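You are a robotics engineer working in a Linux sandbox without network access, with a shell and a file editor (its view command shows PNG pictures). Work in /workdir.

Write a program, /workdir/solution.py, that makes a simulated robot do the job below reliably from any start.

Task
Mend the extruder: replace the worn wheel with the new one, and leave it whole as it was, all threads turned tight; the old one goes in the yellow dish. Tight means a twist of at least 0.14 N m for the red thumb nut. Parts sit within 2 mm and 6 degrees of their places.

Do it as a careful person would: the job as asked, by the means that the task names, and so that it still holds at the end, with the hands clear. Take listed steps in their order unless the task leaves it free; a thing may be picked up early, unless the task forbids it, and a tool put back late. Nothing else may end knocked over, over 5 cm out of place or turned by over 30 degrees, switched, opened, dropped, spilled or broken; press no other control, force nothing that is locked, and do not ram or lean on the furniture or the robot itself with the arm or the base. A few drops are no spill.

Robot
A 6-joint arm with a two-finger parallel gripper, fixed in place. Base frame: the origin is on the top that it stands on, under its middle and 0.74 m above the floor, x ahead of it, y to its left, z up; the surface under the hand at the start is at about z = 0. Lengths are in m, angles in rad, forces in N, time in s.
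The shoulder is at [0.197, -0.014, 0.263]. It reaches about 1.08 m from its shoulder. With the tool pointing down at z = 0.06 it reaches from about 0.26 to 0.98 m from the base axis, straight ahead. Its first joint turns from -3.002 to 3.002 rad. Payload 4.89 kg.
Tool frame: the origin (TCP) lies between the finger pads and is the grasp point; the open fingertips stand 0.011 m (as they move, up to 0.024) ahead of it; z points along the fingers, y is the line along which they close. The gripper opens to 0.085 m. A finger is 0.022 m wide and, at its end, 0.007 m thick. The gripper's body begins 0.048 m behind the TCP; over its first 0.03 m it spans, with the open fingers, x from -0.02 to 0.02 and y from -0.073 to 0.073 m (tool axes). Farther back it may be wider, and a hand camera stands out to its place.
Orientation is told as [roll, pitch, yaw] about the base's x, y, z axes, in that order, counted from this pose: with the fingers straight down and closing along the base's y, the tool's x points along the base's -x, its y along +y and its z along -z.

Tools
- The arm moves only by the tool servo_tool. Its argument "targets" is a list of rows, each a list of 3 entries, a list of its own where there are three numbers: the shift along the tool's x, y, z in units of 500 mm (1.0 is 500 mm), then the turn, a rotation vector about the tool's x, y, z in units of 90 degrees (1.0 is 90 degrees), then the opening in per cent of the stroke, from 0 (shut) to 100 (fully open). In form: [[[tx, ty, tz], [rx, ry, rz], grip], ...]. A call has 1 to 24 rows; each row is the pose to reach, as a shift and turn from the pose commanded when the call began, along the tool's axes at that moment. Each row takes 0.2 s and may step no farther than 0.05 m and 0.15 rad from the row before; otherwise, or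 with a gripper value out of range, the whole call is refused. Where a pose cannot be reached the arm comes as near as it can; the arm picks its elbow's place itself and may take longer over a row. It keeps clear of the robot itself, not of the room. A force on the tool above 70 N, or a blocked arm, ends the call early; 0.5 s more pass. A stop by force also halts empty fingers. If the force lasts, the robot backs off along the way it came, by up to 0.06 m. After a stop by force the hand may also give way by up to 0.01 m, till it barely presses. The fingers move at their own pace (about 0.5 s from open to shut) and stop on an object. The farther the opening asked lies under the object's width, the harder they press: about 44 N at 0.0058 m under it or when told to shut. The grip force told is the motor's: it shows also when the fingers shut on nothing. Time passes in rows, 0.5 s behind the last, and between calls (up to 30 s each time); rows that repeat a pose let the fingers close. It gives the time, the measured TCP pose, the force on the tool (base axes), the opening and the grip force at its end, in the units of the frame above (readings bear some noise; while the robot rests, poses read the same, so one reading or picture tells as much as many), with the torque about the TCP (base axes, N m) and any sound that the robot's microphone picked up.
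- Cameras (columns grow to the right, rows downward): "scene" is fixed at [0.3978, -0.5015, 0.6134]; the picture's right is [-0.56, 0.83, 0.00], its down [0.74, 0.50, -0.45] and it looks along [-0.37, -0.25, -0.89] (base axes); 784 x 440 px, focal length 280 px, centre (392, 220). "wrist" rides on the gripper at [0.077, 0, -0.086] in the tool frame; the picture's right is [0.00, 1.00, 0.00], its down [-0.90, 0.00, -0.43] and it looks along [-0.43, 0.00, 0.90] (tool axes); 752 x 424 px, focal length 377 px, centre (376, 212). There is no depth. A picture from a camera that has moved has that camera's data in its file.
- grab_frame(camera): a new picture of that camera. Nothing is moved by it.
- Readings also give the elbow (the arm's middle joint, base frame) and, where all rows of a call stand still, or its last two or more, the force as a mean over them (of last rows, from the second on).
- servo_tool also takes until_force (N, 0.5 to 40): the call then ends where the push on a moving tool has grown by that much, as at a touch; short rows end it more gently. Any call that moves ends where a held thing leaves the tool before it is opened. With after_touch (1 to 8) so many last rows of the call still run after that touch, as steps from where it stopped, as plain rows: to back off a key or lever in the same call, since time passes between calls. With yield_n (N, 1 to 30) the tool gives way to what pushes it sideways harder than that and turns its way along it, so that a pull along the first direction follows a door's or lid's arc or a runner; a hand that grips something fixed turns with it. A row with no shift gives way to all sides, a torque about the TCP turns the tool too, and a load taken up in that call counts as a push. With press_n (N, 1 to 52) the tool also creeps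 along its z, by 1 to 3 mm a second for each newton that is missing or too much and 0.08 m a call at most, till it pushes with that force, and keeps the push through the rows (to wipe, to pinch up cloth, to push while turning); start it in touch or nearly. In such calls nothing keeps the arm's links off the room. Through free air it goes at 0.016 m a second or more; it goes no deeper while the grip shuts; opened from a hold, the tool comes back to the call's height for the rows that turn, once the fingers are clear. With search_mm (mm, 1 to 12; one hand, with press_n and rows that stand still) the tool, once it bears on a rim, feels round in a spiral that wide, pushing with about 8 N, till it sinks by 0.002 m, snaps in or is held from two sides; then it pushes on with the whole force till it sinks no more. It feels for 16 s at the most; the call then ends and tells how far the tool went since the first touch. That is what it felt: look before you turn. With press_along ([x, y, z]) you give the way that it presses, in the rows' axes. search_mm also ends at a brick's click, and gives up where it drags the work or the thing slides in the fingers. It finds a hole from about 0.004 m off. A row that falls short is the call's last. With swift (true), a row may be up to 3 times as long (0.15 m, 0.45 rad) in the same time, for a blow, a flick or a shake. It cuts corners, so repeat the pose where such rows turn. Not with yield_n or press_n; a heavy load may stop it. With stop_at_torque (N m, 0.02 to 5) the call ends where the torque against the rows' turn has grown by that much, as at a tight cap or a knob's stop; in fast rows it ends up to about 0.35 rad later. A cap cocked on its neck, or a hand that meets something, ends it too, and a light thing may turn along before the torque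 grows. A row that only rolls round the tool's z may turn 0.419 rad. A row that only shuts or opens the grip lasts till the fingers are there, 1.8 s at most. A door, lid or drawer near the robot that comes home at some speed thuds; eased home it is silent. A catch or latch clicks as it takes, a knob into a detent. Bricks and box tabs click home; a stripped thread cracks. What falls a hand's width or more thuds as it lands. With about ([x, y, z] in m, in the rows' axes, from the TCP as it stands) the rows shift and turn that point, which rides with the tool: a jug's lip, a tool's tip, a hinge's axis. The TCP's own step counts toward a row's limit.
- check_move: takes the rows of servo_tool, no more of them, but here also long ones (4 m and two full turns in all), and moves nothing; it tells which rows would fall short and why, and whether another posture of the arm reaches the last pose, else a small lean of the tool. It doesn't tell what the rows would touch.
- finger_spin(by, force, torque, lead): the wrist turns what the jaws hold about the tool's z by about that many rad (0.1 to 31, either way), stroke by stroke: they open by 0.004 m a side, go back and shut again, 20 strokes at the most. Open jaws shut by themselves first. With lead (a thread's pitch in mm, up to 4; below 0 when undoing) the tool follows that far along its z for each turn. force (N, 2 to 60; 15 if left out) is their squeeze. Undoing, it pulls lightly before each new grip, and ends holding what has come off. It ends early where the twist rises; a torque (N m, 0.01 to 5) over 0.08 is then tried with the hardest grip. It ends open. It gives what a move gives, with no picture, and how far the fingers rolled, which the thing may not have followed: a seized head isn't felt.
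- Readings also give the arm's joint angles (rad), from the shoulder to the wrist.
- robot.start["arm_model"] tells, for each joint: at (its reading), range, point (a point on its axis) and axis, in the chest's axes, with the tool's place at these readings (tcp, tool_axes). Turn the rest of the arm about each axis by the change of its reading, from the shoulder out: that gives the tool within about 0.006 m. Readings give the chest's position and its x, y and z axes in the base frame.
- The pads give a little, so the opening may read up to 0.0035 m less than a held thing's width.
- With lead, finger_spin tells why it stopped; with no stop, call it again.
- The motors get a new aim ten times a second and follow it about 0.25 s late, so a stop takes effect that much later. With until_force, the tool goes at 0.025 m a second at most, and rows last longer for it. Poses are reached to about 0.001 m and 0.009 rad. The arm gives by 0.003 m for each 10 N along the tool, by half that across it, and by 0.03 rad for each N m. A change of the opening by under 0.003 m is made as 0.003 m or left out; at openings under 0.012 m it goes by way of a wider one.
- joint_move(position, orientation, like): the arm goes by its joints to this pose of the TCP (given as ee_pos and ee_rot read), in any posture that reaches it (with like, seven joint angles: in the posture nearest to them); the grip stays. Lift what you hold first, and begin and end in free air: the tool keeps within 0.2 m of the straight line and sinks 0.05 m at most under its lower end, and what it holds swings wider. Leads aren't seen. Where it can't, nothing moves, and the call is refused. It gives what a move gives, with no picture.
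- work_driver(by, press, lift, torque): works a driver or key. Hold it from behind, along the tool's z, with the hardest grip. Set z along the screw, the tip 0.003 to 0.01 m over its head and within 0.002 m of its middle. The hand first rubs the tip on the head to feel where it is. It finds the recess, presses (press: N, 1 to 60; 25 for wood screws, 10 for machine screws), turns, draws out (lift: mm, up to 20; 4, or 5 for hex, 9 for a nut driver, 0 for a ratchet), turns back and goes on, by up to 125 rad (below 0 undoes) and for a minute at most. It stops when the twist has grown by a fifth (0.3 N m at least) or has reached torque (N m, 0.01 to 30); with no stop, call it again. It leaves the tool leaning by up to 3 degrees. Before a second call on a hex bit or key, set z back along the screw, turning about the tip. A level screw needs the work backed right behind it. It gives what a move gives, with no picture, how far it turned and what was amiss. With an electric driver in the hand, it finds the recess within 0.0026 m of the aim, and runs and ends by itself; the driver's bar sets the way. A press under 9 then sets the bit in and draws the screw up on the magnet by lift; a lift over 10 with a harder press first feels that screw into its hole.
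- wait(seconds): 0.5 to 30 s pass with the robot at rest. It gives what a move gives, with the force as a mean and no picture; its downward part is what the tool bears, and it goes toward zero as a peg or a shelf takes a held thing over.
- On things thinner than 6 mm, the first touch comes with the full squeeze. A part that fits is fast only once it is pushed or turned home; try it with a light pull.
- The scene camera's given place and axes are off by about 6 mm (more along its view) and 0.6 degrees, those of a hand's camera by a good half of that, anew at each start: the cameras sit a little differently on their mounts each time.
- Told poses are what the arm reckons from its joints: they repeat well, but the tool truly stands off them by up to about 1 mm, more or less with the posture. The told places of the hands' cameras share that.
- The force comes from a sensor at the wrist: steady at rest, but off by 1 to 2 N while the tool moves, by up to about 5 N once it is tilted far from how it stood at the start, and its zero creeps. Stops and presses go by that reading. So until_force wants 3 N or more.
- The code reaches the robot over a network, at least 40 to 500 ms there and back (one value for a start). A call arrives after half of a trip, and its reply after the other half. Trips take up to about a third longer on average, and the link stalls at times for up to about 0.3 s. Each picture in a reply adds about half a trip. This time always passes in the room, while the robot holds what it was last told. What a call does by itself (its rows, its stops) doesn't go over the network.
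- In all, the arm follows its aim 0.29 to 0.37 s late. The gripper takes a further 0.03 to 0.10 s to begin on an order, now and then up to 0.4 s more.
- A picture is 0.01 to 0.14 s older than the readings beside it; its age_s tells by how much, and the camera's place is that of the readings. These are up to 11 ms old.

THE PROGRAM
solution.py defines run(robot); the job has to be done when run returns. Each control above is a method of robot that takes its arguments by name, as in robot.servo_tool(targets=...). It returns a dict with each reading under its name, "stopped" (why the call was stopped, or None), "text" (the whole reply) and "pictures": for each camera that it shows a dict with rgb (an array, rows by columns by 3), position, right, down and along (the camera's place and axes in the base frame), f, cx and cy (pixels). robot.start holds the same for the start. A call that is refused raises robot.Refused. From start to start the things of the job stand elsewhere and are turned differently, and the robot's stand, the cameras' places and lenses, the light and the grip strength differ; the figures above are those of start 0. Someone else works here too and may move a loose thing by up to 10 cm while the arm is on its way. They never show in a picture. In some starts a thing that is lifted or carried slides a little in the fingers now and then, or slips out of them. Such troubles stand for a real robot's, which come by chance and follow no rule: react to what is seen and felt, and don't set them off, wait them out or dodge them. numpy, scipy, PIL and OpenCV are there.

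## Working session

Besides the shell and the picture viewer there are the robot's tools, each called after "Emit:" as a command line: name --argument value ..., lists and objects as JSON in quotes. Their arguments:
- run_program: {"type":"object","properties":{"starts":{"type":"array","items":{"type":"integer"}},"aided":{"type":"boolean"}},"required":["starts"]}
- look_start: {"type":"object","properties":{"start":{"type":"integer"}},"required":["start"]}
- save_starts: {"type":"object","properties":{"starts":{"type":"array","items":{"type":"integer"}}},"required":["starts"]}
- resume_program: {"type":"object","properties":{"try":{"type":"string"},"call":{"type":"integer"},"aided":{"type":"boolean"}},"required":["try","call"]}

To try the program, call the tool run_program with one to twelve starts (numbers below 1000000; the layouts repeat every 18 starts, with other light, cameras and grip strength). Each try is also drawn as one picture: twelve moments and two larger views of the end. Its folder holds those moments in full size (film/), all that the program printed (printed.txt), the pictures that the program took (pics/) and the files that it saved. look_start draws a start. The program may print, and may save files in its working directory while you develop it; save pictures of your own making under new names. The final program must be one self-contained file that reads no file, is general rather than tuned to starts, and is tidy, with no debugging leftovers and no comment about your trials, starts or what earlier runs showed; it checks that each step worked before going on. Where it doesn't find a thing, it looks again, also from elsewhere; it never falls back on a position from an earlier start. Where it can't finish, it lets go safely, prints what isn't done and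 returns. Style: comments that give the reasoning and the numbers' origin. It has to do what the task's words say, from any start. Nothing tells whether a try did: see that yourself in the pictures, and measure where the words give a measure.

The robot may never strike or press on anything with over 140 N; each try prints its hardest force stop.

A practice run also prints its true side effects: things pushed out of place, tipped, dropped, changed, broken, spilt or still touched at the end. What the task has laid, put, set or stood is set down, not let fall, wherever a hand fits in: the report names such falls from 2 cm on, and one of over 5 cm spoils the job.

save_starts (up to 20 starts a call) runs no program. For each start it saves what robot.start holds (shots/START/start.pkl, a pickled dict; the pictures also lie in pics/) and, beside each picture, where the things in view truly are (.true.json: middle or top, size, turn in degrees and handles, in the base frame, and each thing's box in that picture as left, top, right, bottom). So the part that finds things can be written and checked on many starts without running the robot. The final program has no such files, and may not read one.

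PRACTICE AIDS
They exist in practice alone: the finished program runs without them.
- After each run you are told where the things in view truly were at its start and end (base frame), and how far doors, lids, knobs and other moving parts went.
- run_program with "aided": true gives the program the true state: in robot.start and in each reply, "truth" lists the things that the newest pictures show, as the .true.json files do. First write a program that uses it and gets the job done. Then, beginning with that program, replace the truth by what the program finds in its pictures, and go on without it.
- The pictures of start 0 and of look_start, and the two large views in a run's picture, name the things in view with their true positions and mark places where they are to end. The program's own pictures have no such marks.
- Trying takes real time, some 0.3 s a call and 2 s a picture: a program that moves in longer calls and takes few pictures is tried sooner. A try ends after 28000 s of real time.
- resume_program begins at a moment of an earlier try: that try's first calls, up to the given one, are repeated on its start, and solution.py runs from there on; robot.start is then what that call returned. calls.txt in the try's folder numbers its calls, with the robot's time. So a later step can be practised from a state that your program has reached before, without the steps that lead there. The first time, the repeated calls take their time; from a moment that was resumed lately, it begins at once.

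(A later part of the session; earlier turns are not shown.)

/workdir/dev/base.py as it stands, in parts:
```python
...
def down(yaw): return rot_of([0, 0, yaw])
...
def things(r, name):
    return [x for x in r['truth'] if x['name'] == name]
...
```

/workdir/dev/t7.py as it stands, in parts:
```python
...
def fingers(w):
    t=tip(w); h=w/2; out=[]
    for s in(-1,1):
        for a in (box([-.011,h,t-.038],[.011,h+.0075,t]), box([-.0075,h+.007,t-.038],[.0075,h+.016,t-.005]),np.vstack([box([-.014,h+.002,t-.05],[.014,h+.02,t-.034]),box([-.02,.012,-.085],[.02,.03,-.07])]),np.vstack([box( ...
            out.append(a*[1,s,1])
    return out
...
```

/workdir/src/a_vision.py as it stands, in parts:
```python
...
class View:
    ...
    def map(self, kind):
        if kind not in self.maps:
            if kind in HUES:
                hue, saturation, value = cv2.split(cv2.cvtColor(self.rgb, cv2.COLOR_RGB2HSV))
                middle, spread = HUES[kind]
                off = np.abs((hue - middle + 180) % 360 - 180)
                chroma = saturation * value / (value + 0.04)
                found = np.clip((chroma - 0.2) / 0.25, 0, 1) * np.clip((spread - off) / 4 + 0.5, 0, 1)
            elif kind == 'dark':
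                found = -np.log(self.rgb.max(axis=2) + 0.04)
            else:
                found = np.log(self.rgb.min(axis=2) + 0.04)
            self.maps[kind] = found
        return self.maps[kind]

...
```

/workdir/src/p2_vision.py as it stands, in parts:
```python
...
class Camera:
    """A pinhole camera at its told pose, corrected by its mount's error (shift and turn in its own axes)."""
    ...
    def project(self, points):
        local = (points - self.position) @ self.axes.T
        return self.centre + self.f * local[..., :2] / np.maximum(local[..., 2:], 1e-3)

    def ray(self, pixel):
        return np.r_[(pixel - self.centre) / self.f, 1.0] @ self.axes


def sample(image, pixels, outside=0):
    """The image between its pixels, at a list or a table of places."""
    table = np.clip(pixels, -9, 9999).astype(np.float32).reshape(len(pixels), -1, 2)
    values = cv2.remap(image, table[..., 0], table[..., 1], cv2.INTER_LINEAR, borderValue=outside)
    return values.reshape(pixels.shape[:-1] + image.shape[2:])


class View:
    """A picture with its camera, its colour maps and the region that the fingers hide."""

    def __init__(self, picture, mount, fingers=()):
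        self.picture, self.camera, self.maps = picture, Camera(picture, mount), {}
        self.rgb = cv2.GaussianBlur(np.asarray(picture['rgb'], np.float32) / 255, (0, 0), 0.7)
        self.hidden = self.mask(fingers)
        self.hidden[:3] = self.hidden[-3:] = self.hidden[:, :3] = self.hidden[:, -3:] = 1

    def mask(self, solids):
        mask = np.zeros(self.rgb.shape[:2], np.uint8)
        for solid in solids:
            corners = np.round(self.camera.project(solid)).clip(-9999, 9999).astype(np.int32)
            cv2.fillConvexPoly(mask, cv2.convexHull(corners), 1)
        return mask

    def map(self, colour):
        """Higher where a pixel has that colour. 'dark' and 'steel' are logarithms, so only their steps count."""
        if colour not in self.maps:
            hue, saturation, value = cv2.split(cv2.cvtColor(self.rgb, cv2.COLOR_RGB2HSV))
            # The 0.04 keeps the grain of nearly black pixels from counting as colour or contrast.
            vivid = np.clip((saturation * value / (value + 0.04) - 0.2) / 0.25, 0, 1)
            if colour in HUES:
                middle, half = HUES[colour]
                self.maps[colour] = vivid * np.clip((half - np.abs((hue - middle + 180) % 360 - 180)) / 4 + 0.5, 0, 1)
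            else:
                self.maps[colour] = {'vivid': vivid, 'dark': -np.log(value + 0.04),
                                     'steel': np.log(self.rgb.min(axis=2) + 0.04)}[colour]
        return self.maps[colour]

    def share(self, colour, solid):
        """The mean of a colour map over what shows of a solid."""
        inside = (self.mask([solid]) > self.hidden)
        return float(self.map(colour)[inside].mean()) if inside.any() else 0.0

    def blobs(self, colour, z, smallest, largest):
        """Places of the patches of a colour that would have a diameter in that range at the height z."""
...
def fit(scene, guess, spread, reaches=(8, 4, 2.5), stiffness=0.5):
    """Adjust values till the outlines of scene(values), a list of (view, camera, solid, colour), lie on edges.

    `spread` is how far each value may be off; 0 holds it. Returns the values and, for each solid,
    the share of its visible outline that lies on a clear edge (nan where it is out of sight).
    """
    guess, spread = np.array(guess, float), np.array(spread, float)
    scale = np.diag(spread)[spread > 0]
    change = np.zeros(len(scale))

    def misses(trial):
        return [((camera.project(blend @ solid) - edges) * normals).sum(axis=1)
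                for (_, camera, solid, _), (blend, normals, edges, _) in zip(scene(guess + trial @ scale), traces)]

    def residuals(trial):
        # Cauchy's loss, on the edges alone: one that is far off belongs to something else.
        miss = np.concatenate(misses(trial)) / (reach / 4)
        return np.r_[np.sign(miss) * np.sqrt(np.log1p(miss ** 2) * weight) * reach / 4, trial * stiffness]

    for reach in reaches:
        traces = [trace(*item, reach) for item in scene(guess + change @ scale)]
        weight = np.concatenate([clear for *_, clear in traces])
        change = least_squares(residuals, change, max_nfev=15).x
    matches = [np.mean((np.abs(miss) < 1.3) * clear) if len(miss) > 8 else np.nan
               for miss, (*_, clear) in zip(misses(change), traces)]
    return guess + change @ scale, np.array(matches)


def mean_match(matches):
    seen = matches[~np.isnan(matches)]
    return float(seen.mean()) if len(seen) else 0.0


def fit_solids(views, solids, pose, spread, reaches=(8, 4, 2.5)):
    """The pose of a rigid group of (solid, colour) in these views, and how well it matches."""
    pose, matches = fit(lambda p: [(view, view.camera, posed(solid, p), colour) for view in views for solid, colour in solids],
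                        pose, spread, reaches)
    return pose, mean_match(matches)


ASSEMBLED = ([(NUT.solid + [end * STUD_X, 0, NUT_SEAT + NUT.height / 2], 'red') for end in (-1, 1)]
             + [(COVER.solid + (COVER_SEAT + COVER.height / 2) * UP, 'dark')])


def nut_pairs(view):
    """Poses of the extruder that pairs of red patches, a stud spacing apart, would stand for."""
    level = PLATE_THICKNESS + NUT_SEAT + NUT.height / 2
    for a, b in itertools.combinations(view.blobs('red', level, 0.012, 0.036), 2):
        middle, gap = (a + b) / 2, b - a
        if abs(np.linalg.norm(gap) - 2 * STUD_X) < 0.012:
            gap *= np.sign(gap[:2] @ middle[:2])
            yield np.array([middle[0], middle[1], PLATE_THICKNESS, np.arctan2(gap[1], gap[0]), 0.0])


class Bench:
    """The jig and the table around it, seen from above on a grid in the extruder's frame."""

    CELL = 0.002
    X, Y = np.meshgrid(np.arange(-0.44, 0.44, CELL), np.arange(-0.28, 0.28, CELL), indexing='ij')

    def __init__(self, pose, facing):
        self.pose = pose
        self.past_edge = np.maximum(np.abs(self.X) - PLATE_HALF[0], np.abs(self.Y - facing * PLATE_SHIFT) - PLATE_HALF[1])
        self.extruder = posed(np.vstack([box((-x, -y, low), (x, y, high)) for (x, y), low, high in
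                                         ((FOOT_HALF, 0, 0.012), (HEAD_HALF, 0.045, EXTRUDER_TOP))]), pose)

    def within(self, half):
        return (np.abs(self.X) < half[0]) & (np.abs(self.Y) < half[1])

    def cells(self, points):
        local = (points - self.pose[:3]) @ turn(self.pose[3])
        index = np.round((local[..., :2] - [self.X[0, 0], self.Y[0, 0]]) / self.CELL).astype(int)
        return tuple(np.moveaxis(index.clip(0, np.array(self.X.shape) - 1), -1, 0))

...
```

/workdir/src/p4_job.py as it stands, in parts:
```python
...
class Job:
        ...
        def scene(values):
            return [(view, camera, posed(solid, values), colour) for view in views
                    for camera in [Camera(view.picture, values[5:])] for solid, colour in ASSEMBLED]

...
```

View /tmp/a.png

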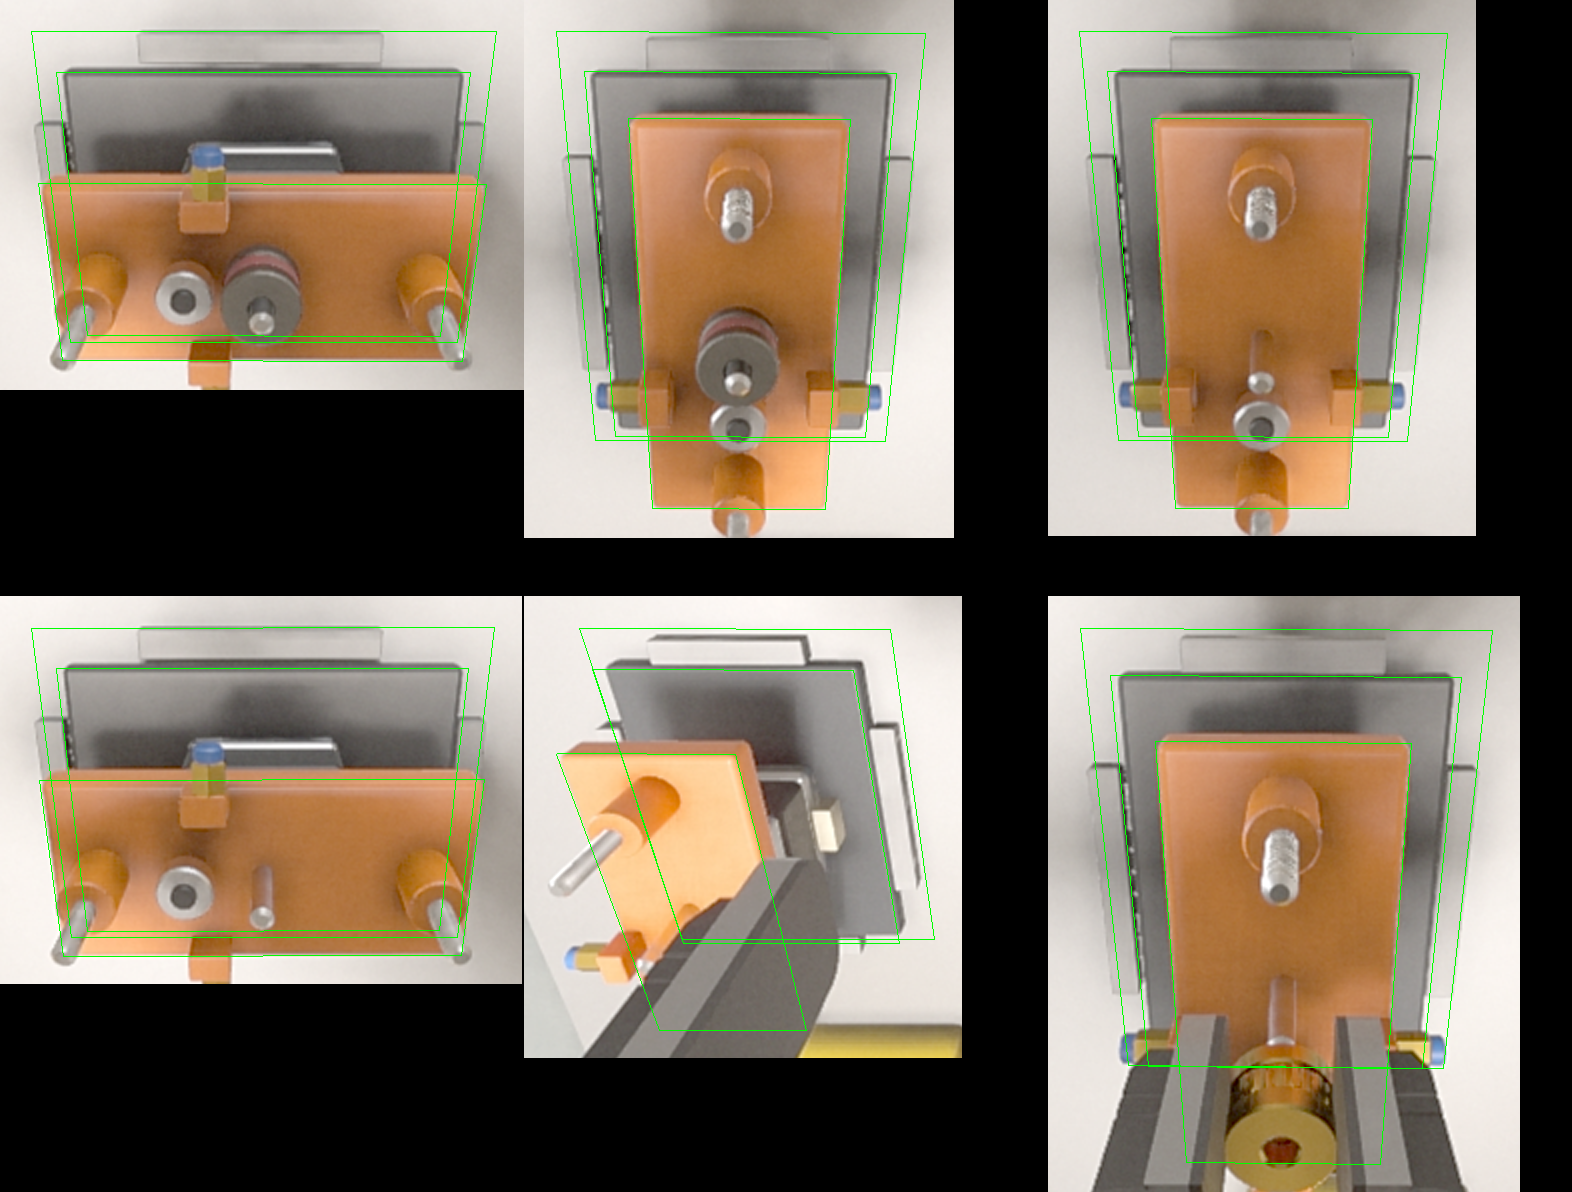

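```bash
cd /workdir && mkdir -p old && cp -r src old/src_v1 && rm -f src/a_vision.py && cat > src/p1_model.py <<'EOF'
"""Mend the extruder: nuts and cover off, worn wheel into the dish, new wheel on, cover and nuts back.

Everything is found in pictures by fitting the outlines of simple solids to edges. Each step begins with
a look, is checked by touch or by sight, and is tried again from what is seen if a part slips or is moved.
Lengths are in m, angles in rad. A pose is (x, y, z, yaw, pitch) of a thing's middle.
"""
import itertools
from dataclasses import dataclass

import cv2
import numpy as np
from scipy import ndimage
from scipy.optimize import least_squares
from scipy.spatial.transform import Rotation

UP = np.array([0.0, 0.0, 1.0])
QUARTER = np.pi / 2


class Setback(Exception):
    """A step went wrong in a way that a fresh look and another try may mend."""


def wrap(angle):
    return (angle + np.pi) % (2 * np.pi) - np.pi


def turn(yaw, pitch=0.0):
    cy, sy, cp, sp = np.cos(yaw), np.sin(yaw), np.cos(pitch), np.sin(pitch)
    return np.array([[cy * cp, -sy, cy * sp], [sy * cp, cy, sy * sp], [-sp, 0.0, cp]])


def posed(points, pose):
    return np.asarray(points) @ turn(pose[3], pose[4]).T + pose[:3]


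def apart(a, b):
    """The level distance between two places or poses."""
    return np.hypot(a[0] - b[0], a[1] - b[1])


def box(low, high):
    return np.array(list(itertools.product(*zip(low, high))), float)


def prism(length, width, radius, low, high):
    """Corners of an upright prism on a rounded rectangle; a cylinder if the radius fills it."""
    angle = (np.arange(32) + 0.5) * np.pi / 16
    way = np.c_[np.cos(angle), np.sin(angle)]
    rim = np.sign(way) * [length / 2 - radius, width / 2 - radius] + radius * way
    return np.vstack([np.c_[rim, np.full(len(rim), z)] for z in (low, high)])


def cylinder(radius, low, high):
    return prism(2 * radius, 2 * radius, radius, low, high)


# ---------------------------------------------------------------- the things and their measures
# Sizes are as the things measure in calibrated pictures and by touch. The extruder's frame has its
# origin on the jig's plate under the shaft, and x along the studs, away from the robot.

STUD_X, STUD_RADIUS, BORE_RADIUS = 0.038, 0.0024, 0.0027
THREAD_PITCH = 0.8                  # mm, M5
WHEEL_SEAT, SHAFT_TOP = 0.0555, 0.0805
COVER_SEAT, NUT_SEAT, STUD_TOP = 0.0735, 0.0825, 0.0935
THREAD_START = 0.0875               # a loose nut sinks to here over the stud's plain tip
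DECK = box((-0.0497, -0.0228, 0.0457), (0.0497, 0.0228, 0.0548))    # the orange plate
FITTING = np.array([0.011, 0.032, 0.063])       # the blue caps on the filament guides, one on each side
PLATE_HALF, PLATE_SHIFT, PLATE_THICKNESS = (0.30, 0.12), 0.015, 0.0095
DISH_FLOOR, DISH_WALL = 0.0035, 0.004
# The extruder's fixed blocks as (x from, x to, |y| from, |y| to, top), with x toward the guides:
# foot and nest, deck, guides, idler, shaft, and the two posts with their studs.
BLOCKS = [(-0.064, 0.064, 0, 0.049, 0.006), (-0.050, 0.050, 0, 0.023, WHEEL_SEAT), (0.005, 0.017, 0.014, 0.036, 0.069),
          (0.010, 0.023, 0, 0.007, 0.069), (-0.003, 0.003, 0, 0.003, SHAFT_TOP),
          (-0.045, -0.031, 0, 0.007, STUD_TOP), (0.031, 0.045, 0, 0.007, STUD_TOP)]
# The guides begin 5.5 mm from the shaft's cross line; pads of 22 mm pass them when set back by 7 mm.
WHEEL_AHEAD = 0.007


@dataclass(frozen=True, eq=False)
class Part:
    name: str
    colour: str           # the picture map in which it stands out
    length: float
    width: float          # across the jaws
    height: float
    solid: np.ndarray     # what makes its outline, about its middle
    x: float = 0.0        # its place on the extruder,
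    seat: float = 0.0     # the height of its underside there,
    pin_top: float = 0.0  # and the top of the pins that it goes over

    @property
    def round(self):
        return self.length == self.width

    def half_height(self, pitch):
        return (abs(np.cos(pitch)) * self.height + abs(np.sin(pitch)) * self.length) / 2


# Only the upper 10 mm of a nut are knurled; the narrow boss under them tells which way up it lies.
KNURL, BOSS = cylinder(0.0103, -0.0037, 0.0065), cylinder(0.005, -0.0065, -0.0037)
FAR_NUT = Part('far thumb nut', 'red', 0.022, 0.022, 0.013, KNURL, STUD_X, NUT_SEAT, STUD_TOP)
NEAR_NUT = Part('near thumb nut', 'red', 0.022, 0.022, 0.013, KNURL, -STUD_X, NUT_SEAT, STUD_TOP)
WHEEL = cylinder(0.0089, -0.0075, 0.0079)
NEW_WHEEL = Part('new wheel', 'brass', 0.018, 0.018, 0.016, WHEEL, 0.0, WHEEL_SEAT, SHAFT_TOP)
WORN_WHEEL = Part('worn wheel', 'dark', 0.018, 0.018, 0.016, WHEEL, 0.0, WHEEL_SEAT, SHAFT_TOP)
COVER = Part('cover', 'dark', 0.100, 0.046, 0.009, box((-0.0499, -0.0229, -0.0045), (0.0499, 0.0229, 0.0045)),
             0.0, COVER_SEAT, STUD_TOP)
DISH = Part('dish', 'yellow', 0.090, 0.076, 0.020, prism(0.090, 0.076, 0.008, -0.010, 0.010))
NUTS, WHEELS = (FAR_NUT, NEAR_NUT), (NEW_WHEEL, WORN_WHEEL)

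# The task asks for 0.14 N m; the margin covers the sensor's noise and the drag of the fingers.
TIGHTEN_TO = 0.25

# Heights of the TCP over the plate: carried parts clear the nuts by 14 mm at CARRY, the camera sees
# a hand's reach around at CLOSE and the whole plate at WIDE. SEARCH (base frame) is above all table things.
CARRY, CLOSE, WIDE, SEARCH = 0.137, 0.150, 0.300, 0.42
# The fingers open 6 mm a side around a part, and are told 10 mm under its width: that is the full
# squeeze, and if they find nothing they do not swing on down into the plate. Their tips keep 2.5 mm off it.
ROOMY, SQUEEZE, TIP_GAP = 0.012, 0.010, 0.0025
# How far the hand can pitch at plate height: till the camera, or the gripper's body, is 3 cm over it.
PITCH_BACK, PITCH_FORTH = -0.45, 0.95
TRIES = 8


def fingertip(opening):
    """How far the fingertips stand below the TCP; they swing on an arc from 24 mm (shut) to 11 mm (open)."""
    return float(np.interp(opening, [0, 0.022, 0.034, 0.046, 0.060, 0.085],
                           [0.0242, 0.024, 0.0231, 0.0215, 0.0187, 0.011]))


def finger_boxes(opening):
    """Pads, their backs, knuckles and links as (low, high) corners, from the TCP in the hand's axes."""
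    inner, tip = opening / 2, -fingertip(opening)
    side = [(0.011, inner + 0.0075, 0.0, 0.038), (0.0075, inner + 0.0155, 0.006, 0.038),
            (0.014, inner + 0.018, 0.036, 0.070), (0.014, inner + 0.038, 0.042, 0.070),
            (0.020, min(inner + 0.055, 0.073), 0.055, 0.070)]
    return [((-half, sign * inner, tip + low), (half, sign * outer, tip + high))
            for half, outer, low, high in side for sign in (-1, 1)]


# The gripper's body as the robot's description gives it, the camera's housing around its place, and the wrist.
BODY_BOXES = [((-0.020, -0.073, 0.048), (0.020, 0.073, 0.078)), ((-0.105, -0.045, 0.065), (0.040, 0.045, 0.110)),
              ((-0.060, -0.060, 0.130), (0.060, 0.060, 0.300))]


def underside(boxes, pitch=0.0):
    """The lowest points of pitched boxes, about 1 cm apart."""
    points = np.array([point for corners in boxes for point in itertools.product(
        *[np.linspace(a, b, int(abs(b - a) / 0.01) + 2) for a, b in zip(*corners)])]) @ turn(0, pitch).T
    points = points[np.argsort(points[:, 2])]
    return points[np.unique(np.round(points[:, :2] / 0.004), axis=0, return_index=True)[1]]

EOF
python3 - <<'EOF'
p='/workdir/src/p2_vision.py'; s=open(p).read()
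def rep(a,b):
    global s
    assert s.count(a)==1,a
    s=s.replace(a,b)
rep('''    def ray(self, pixel):
        return np.r_[(pixel - self.centre) / self.f, 1.0] @ self.axes
''','''    def ray(self, pixel):
        return np.r_[(pixel - self.centre) / self.f, 1.0] @ self.axes

    def refer_to(self, origin, axes):
        """Take places in another frame from now on."""
        self.position, self.axes = (self.position - origin) @ axes, self.axes @ axes
''')
rep('''    def __init__(self, picture, mount, fingers=()):
        self.picture, self.camera, self.maps = picture, Camera(picture, mount), {}
        self.rgb = cv2.GaussianBlur(np.asarray(picture['rgb'], np.float32) / 255, (0, 0), 0.7)
''','''    def __init__(self, picture, mount=(0.0,) * 6, cast=1.0, fingers=()):
        self.picture, self.camera, self.maps = picture, Camera(picture, np.array(mount)), {}
        self.rgb = cv2.GaussianBlur((np.asarray(picture['rgb']) / 255 / cast).astype(np.float32), (0, 0), 0.7)
''')
rep('''    """A picture with its camera, its colour maps and the region that the fingers hide."""''','''    """A picture, freed of its colour cast, with its camera, its colour maps and the region that the fingers hide."""''')
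rep('''                self.maps[colour] = vivid * np.clip((half - np.abs((hue - middle + 180) % 360 - 180)) / 4 + 0.5, 0, 1)
''','''                off = np.abs((hue - middle + 180) % 360 - 180)
                self.maps[colour] = vivid * np.clip((half - off) / 4 + 0.5, 0, 1)
''')
rep('''        inside = (self.mask([solid]) > self.hidden)''','''        inside = self.mask([solid]) > self.hidden''')
rep('''    `spread` is how far each value may be off; 0 holds it. Returns the values and, for each solid,
    the share of its visible outline that lies on a clear edge (nan where it is out of sight).
''','''    `spread` is how far each value may be off (0 holds it); going that far costs as much as one edge
    point that misses by `stiffness` pixels. Returns the values and, for each solid, the share of its
    visible outline that lies on a clear edge (nan where it is out of sight).
''')
rep('''        return [((camera.project(blend @ solid) - edges) * normals).sum(axis=1)
                for (_, camera, solid, _), (blend, normals, edges, _) in zip(scene(guess + trial @ scale), traces)]''',
'''        items = scene(guess + trial @ scale)
        return [((camera.project(blend @ solid) - edges) * normals).sum(axis=1)
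                for (_, camera, solid, _), (blend, normals, edges, _) in zip(items, traces)]''')
s=s[:s.index("def fit_solids(")]+'''def fit_solids(views, solids, pose, spread, reaches=(8, 4, 2.5)):
    """The pose of a rigid group of (solid, colour) in these views, and how well it matches."""
    pose, matches = fit(lambda p: [(view, view.camera, posed(solid, p), colour)
                                   for view in views for solid, colour in solids], pose, spread, reaches)
    return pose, mean_match(matches)


def fit_loose(part, views, pose, spread, reaches=(8, 4, 2.5)):
    """The same for a loose part. A round one also shows the mouth of its bore, on the face turned to the camera."""
    shown = [(view, part.solid, part.colour) for view in views]
    for view in views if part.round else ():
        sight = view.camera.position - pose[:3]
        facing = turn(pose[3], pose[4])[:, 2] @ sight / np.linalg.norm(sight)
        if abs(facing) > 0.5:
            face = np.sign(facing) * part.height / 2
            shown.append((view, cylinder(BORE_RADIUS, face, face), 'dark'))
    pose, matches = fit(lambda p: [(view, view.camera, posed(solid, p), colour) for view, solid, colour in shown],
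                        pose, spread, reaches)
    return pose, mean_match(matches)


def coloured_as(part, pose, views):
    """Glare may pale a part in one view, so the best view counts."""
    solid = posed(part.solid, pose)
    if part.colour == 'dark':
        return np.mean([view.share('vivid', solid) for view in views]) < 0.55
    return max(view.share(part.colour, solid) for view in views) > 0.45


def fit_any_way_up(part, views, guess):
    """Fit a part as it stands; if that is poor, also lying on its side, and a nut also upside down."""
    pose, match = fit_loose(part, views, guess, [0.003, 0.003, 0.004, 0.1 * (not part.round), 0])
    if not part.round or match > 0.9:
        return pose, match
    ways = [(pose, match)]
    lying = [fit_loose(part, views, np.r_[guess[:2], guess[2] + (part.width - part.height) / 2, yaw, -QUARTER],
                       [0.003, 0.003, 0.004, 0.4, 0], (8, 5, 3, 2.5)) for yaw in np.arange(4) * np.pi / 4]
    side, side_match = max(lying, key=lambda way: way[1])
    if part in NUTS:
        # Turned over about the knurl's middle, the outline stays the same, and only the boss changes sides.
        def over(old, new):
            knurl = KNURL.mean(axis=0)
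            return np.r_[posed(knurl, old) - turn(*new) @ knurl, new]

        ways.append(fit_loose(part, views, over(pose, (pose[3], -np.pi)), [0.003, 0.003, 0.004, 0, 0], (4, 2.5)))
        side = max(side, over(side, (side[3] + np.pi, -QUARTER)),
                   key=lambda way: sum(view.share('red', posed(BOSS, way)) for view in views))
    return max(ways + [(side, side_match)], key=lambda way: way[1])


def on_extruder(part):
    return part.solid + [part.x, 0, part.seat + part.height / 2], part.colour


ASSEMBLED = [on_extruder(part) for part in (FAR_NUT, NEAR_NUT, COVER)]


def nut_pairs(view):
    """Poses of the extruder that pairs of red patches, a stud spacing apart, would stand for."""
    level = PLATE_THICKNESS + NUT_SEAT + FAR_NUT.height / 2
    for a, b in itertools.combinations(view.blobs('red', level, 0.012, 0.036), 2):
        middle, gap = (a + b) / 2, b - a
        if abs(np.linalg.norm(gap) - 2 * STUD_X) < 0.012:
            gap *= np.sign(gap[:2] @ middle[:2])
            yield np.array([middle[0], middle[1], PLATE_THICKNESS, np.arctan2(gap[1], gap[0]), 0.0])


class Bench:
    """The jig and the table around it, seen from above on a grid in the extruder's frame."""

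    CELL = 0.002
    X, Y = np.meshgrid(np.arange(-0.44, 0.44, CELL), np.arange(-0.34, 0.34, CELL), indexing='ij')

    def __init__(self, pose, facing):
        self.pose, self.facing = pose.copy(), facing
        self.past_edge = np.maximum(np.abs(self.X) - PLATE_HALF[0],
                                    np.abs(self.Y - facing * PLATE_SHIFT) - PLATE_HALF[1])
        # Deck, cover and nuts overhang the plate and hide it from the camera.
        self.head = posed(box((-0.051, -0.024, 0.045), (0.051, 0.024, NUT_SEAT + FAR_NUT.height)), pose)

    def under(self, pose, length, width):
        """The cells of a rectangle about a pose."""
        local = (self.points(0.0) - pose[:3]) @ turn(pose[3])
        return (np.abs(local[..., 0]) < length / 2) & (np.abs(local[..., 1]) < width / 2)

    def cells(self, points):
        local = (points - self.pose[:3]) @ turn(self.pose[3])
        index = np.round((local[..., :2] - [self.X[0, 0], self.Y[0, 0]]) / self.CELL).astype(int)
        return tuple(np.moveaxis(index.clip(0, np.array(self.X.shape) - 1), -1, 0))

    def points(self, height):
        return posed(np.dstack([self.X, self.Y, np.full(self.X.shape, height)]), self.pose)

    def flatten(self, view, image, height):
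        """An image laid on the level plane at that height, and where the view shows that plane."""
        pixels = view.camera.project(self.points(height))
        hidden = view.hidden | view.mask([self.head] if height < WHEEL_SEAT else [])
        return sample(image, pixels), sample(hidden, pixels, 1) == 0

    def cast(self, views):
        """The tint that light and camera give to the plate, which is a neutral pale grey."""
        flats = [self.flatten(view, view.rgb, 0.0) for view in views]
        colour = np.median(np.vstack([rgb[seen & (self.past_edge < -0.035)] for rgb, seen in flats]), axis=0)
        return colour / colour.mean()

    def likely_poses(self, part, views, level, region, count):
        """Where in the region a patch of the part's shape and colour stands out most from its surroundings."""
        height = level + part.height / 2
        yaws = [0.0] if part.round else np.arange(12) * np.pi / 12
        x, y = np.meshgrid(*[np.arange(-38, 39) * self.CELL] * 2, indexing='ij')
        total, seen_by = np.zeros((2, len(yaws)) + self.X.shape)
        for view in views:
            image, seen = self.flatten(view, view.map(part.colour), height)
            layers = np.dstack([image * seen, seen]).astype(np.float32)
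            for k, yaw in enumerate(yaws):
                u, v = x * np.cos(yaw) + y * np.sin(yaw), y * np.cos(yaw) - x * np.sin(yaw)
                out = np.maximum(abs(u) - part.length / 2, abs(v) - part.width / 2)
                out = np.hypot(x, y) - part.width / 2 if part.round else out
                # The ring keeps 5 mm off, since a slanting view draws a part out by about half its height.
                core, ring = (cv2.filter2D(layers, -1, kernel / kernel.sum(), borderType=cv2.BORDER_CONSTANT)
                              for kernel in (out < -0.001, (out > 0.005) & (out < 0.011)))
                enough = (core[..., 1] > 0.6) & (ring[..., 1] > 0.35)
                step = core[..., 0] / np.maximum(core[..., 1], 0.1) - ring[..., 0] / np.maximum(ring[..., 1], 0.1)
                total[k] += enough * np.tanh(step)
                seen_by[k] += enough
        score, poses = total / (seen_by + 0.2) * region, []
        while len(poses) < count and score.max() > 0.15:
            k, i, j = np.unravel_index(score.argmax(), score.shape)
            poses.append(np.r_[posed([self.X[i, j], self.Y[i, j], height], self.pose), self.pose[3] + yaws[k], 0.0])
            score[:, np.hypot(self.X - self.X[i, j], self.Y - self.Y[i, j]) < 0.8 * part.width] = 0
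        return poses

    def heights(self, views, fitted, dish=None, ignore=()):
        """How high things may stand on each cell. Only what some view shows as plain and pale is bare.

        `fitted` are the parts now on the extruder; the solids in `ignore` do not count.
        """
        bare = np.zeros(self.X.shape, bool)
        for view in views:
            # Shadows here are soft, so a band-pass tells the edges of things from them.
            dark = view.map('dark')
            busy = np.abs(cv2.GaussianBlur(dark, (0, 0), 1) - cv2.GaussianBlur(dark, (0, 0), 2.5)) > 0.035
            plain = ~ndimage.binary_dilation(busy, np.ones((3, 3)))
            plain &= (view.map('vivid') < 0.6) & (dark < np.median(dark) + 1.3)
            plain |= cv2.dilate(view.mask(ignore), np.ones((11, 11), np.uint8)) > 0
            flat, seen = self.flatten(view, plain.astype(np.uint8), 0.0)
            bare |= seen & (flat > 0)
        # An enclosed plain patch no larger than the dish is the top of something, or glare on it.
        labels = ndimage.label(bare)[0]
        bare &= np.bincount(labels.ravel())[labels] * self.CELL ** 2 > DISH.length * DISH.width
        # Loose things on the plate are lower than 30 mm; beside it a leaflet may rise at about 55 degrees.
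        heights = np.where(bare, -PLATE_THICKNESS * (self.past_edge > 0.004),
                           0.03 * np.ceil(np.maximum(1, 1.4 * self.past_edge / 0.03)))
        if dish is not None:
            heights[self.under(dish, DISH.length - 2 * DISH_WALL, DISH.width - 2 * DISH_WALL)] = DISH_FLOOR
        x, y = self.facing * self.X, np.abs(self.Y)
        for x_from, x_to, y_from, y_to, top in BLOCKS:
            heights[(x >= x_from) & (x <= x_to) & (y >= y_from) & (y <= y_to)] = top
        for part in fitted:
            cells = (np.abs(self.X - part.x) <= part.length / 2) & (y <= part.width / 2)
            heights[cells] = np.maximum(heights[cells], part.seat + part.height)
        return heights

    def room(self, heights, points, places, yaws):
        """For each yaw and place (all at one height), how far these points stay from what stands as high as they."""
        gaps = np.ones((len(yaws), len(places)))
        tops = np.unique(heights)
        bands = np.searchsorted(tops, places[0][2] - self.pose[2] + points[:, 2] - 0.0005).clip(1)
        for band in np.unique(bands[bands < len(tops)]):
            clear = heights < tops[band]
            distance = (ndimage.distance_transform_edt(clear) - ndimage.distance_transform_edt(~clear)) * self.CELL
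            for k, yaw in enumerate(yaws):
                cells = self.cells(places[:, None] + points[bands == band] @ turn(yaw).T)
                gaps[k] = np.minimum(gaps[k], distance[cells].min(axis=1))
        return gaps

'''
open(p,'w').write(s)
EOF
cat > src/p3_arm.py <<'EOF'

# ---------------------------------------------------------------- the arm

FINGERS_DOWN = np.diag([-1.0, 1.0, -1.0])       # the tool's axes at zero roll, pitch and yaw


def yaw_and_pitch(attitude):
    return np.array([np.arctan2(-attitude[0, 1], attitude[1, 1]), -np.arcsin(attitude[2, 0])])


class Arm:
    """Absolute moves on top of servo_tool, whose rows count from the pose last commanded.

    The hand's axes are x away from the camera, y along the jaws and z up the fingers, so that
    turn(yaw, pitch) is its attitude, and a pitch above zero lifts the camera.
    """

    def __init__(self, robot):
        self.robot, self.reply, self.grip = robot, robot.start, 100.0
        model = robot.start['arm_model']
        self.axis = np.array(robot.start['chest position']) + np.array(model['point'][0])
        # With the fingers down, the tool stands this far beside the plane in which the arm folds.
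        self.offset = abs((np.array(model['point'][6]) - model['point'][0]) @ np.array(model['axis'][1]))
        self.aim, self.aim_attitude = self.position, self.attitude

    @property
    def position(self):
        return np.array(self.reply['ee_pos'])

    @property
    def attitude(self):
        return Rotation.from_euler('xyz', self.reply['ee_rot']).as_matrix()

    @property
    def yaw(self):
        return yaw_and_pitch(self.aim_attitude)[0]

    @property
    def opening(self):
        return self.reply['gripper_width']

    @property
    def squeezing(self):
        return self.reply['finger_force'] > 5

    def holds(self, part):
        """The pads give, so a held part may read up to 3.5 mm narrower than it is."""
        return self.squeezing and -0.0036 < self.opening - part.width < 0.003

    def bearing(self, place):
        return np.arctan2(place[1] - self.axis[1], place[0] - self.axis[0])

    def distance(self, place):
        return apart(place, self.axis)

    def swing(self, place):
        """The first joint's angle with the fingers down over this place."""
        return self.bearing(place) - np.arcsin(np.minimum(self.offset / self.distance(place), 1.0))

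    def can_face(self, place, yaw):
        """Whether the last joint (3.05 rad either way) has that yaw in its range, with some to spare."""
        return np.abs(wrap(yaw - self.swing(place))) < 2.8

    def rotation(self, place, yaw, pitch):
        """The change of yaw and pitch on the way to a pose, turning the way that keeps the wrist in range."""
        start, swings = yaw_and_pitch(self.aim_attitude), (self.swing(self.aim), self.swing(place))
        change = wrap(swings[1] - swings[0]) + wrap(yaw - swings[1]) - wrap(start[0] - swings[0])
        if np.linalg.norm(place - self.aim) < 0.1 and abs(wrap(change)) < 0.1:
            change = wrap(change)
        return np.array([change, pitch - start[1]])

    def row(self, shift, rotation):
        tool = self.aim_attitude @ FINGERS_DOWN
        target = turn(*yaw_and_pitch(self.aim_attitude) + rotation) @ FINGERS_DOWN
        return [list(shift @ tool / 0.5), list(Rotation.from_matrix(tool.T @ target).as_rotvec() / QUARTER), self.grip]

    def reaches(self, place, yaw, pitch):
        """Whether the hand can go over a place at its present height, and straight down to it."""
        over, rotation = np.r_[place[:2], self.aim[2]] - self.aim, self.rotation(place, yaw, pitch)
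        rows = [self.row(share * over, share * rotation) for share in (0.25, 0.5, 0.75, 1)]
        return 'would fall short' not in self.robot.check_move(targets=rows + [self.row(place - self.aim, rotation)])

    def move(self, place, yaw=None, pitch=None, opening=None, step=0.04, rest=0, **guards):
        """Go straight to a pose; what is left out stays. Returns whether a guard or the arm's reach ended it early."""
        if opening is not None:
            self.grip = float(np.clip(100 * opening / 0.085, 0, 100))
        place, now = np.array(place, float), yaw_and_pitch(self.aim_attitude)
        yaw, pitch = now[0] if yaw is None else yaw, now[1] if pitch is None else pitch
        while True:
            shift, rotation = place - self.aim, self.rotation(place, yaw, pitch)
            # Rows keep under the 0.05 m and 0.15 rad allowed, and a call's turn under half a circle.
            count = int(max(np.ceil(np.linalg.norm(shift) / step), np.ceil(np.linalg.norm(rotation) / 0.125), 1))
            shares = np.arange(1, min(count, 24 - rest) + 1) / count
            rows = [self.row(share * shift, share * rotation) for share in shares]
            self.reply = self.robot.servo_tool(targets=rows + rows[-1:] * (rest if shares[-1] == 1 else 0), **guards)
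            stopped = self.reply['stopped'] or ''
            if 'as much as was asked' in stopped and shift.any():
                # After a touch the commanded pose stays on the move's line.
                self.aim = self.aim + shift * ((self.position - self.aim) @ shift) / (shift @ shift)
                return True
            if stopped or 'press_n' in guards or 'out of reach' in self.reply['text']:
                self.aim, self.aim_attitude = self.position, self.attitude
                if stopped and not guards:
                    raise Setback('a part slipped out of the fingers' if 'left the tool' in stopped else stopped)
                return True
            # The arm lands on a grid of about 1 mm and half a degree, so its readings mend the tally only in part.
            reached = turn(*yaw_and_pitch(self.aim_attitude) + shares[-1] * rotation)
            error = Rotation.from_matrix(reached.T @ self.attitude).as_rotvec()
            self.aim_attitude = reached @ Rotation.from_rotvec(0.3 * error).as_matrix()
            self.aim = 0.7 * (self.aim + shares[-1] * shift) + 0.3 * self.position
            if shares[-1] == 1:
                return False

    def rise(self, z, step=0.02):
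        if self.aim[2] < z - 0.002:
            self.move([self.aim[0], self.aim[1], z], step=step)

    def lower(self, z, force, step=0.002):
        """Go straight down to z; returns whether something was touched on the way."""
        return self.move([self.aim[0], self.aim[1], z], step=step, until_force=force)

    def sweep(self, place, yaw):
        """Go to a place around the base rather than across it, at the greater of the two heights."""
        z = max(self.aim[2], place[2])
        self.rise(z)
        first, span = self.bearing(self.aim), self.bearing(place) - self.bearing(self.aim)
        legs, near = int(abs(span) / 0.6) + 1, self.distance(self.aim)
        for share in np.arange(1, legs) / legs:
            radius, angle = near + share * (self.distance(place) - near), first + share * span
            self.move([self.axis[0] + radius * np.cos(angle), self.axis[1] + radius * np.sin(angle), z], angle, 0.0)
        if z > place[2] + 0.01:
            self.move([place[0], place[1], z], yaw, 0.0)
        self.move(place, yaw, 0.0, rest=1)

    def settle(self, place, yaw, pitch):
        """Come to rest on the grid point nearest to a place."""
        for _ in range(4):
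            if self.move(place, yaw, pitch, step=0.02, rest=1) or apart(self.position, place) < 0.0006:
                break

    def jaws(self, opening):
        self.grip = float(np.clip(100 * opening / 0.085, 0, 100))
        self.reply = self.robot.servo_tool(targets=[[[0, 0, 0], [0, 0, 0], self.grip]])

    def spin(self, **how):
        """Call finger_spin, and return why it stopped."""
        self.reply = self.robot.finger_spin(**how)
        self.grip = max(100 * (self.opening - SQUEEZE * self.squeezing) / 0.085, 0.0)
        self.aim, self.aim_attitude = self.position, self.attitude
        return self.reply['stopped'] or ''

EOF
grep -h "finger_force\|grip force" -r runs/016_start0/printed.txt | head -2; python3 - <<'EOF'
import pickle
s=pickle.load(open('/workdir/shots/15/start.pkl','rb')); print([k for k in s]); print(s['finger_force'])
EOF
grep -h "STOP" runs/016_start*/log.txt | sed 's/.*STOP //; s/row [0-9]*/row N/' | sort | uniq -c
```

```text
['stopped', 'text', 't', 'ee_pos', 'ee_rot', 'wrist_force', 'torque', 'gripper_width', 'finger_force', 'joint angles', 'elbow', 'chest position', 'chest axes', 'pictures', 'arm_model']
0.0
     14 it has come off its thread and is still held
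      2 stopped in row N: it sank and bears again, or is held from two sides; the commanded pose i
      2 stopped in row N: the held thing left the tool; the commanded pose is now the measured one
     10 the twist at the wrist rose to the torque asked for
     45 touch
```

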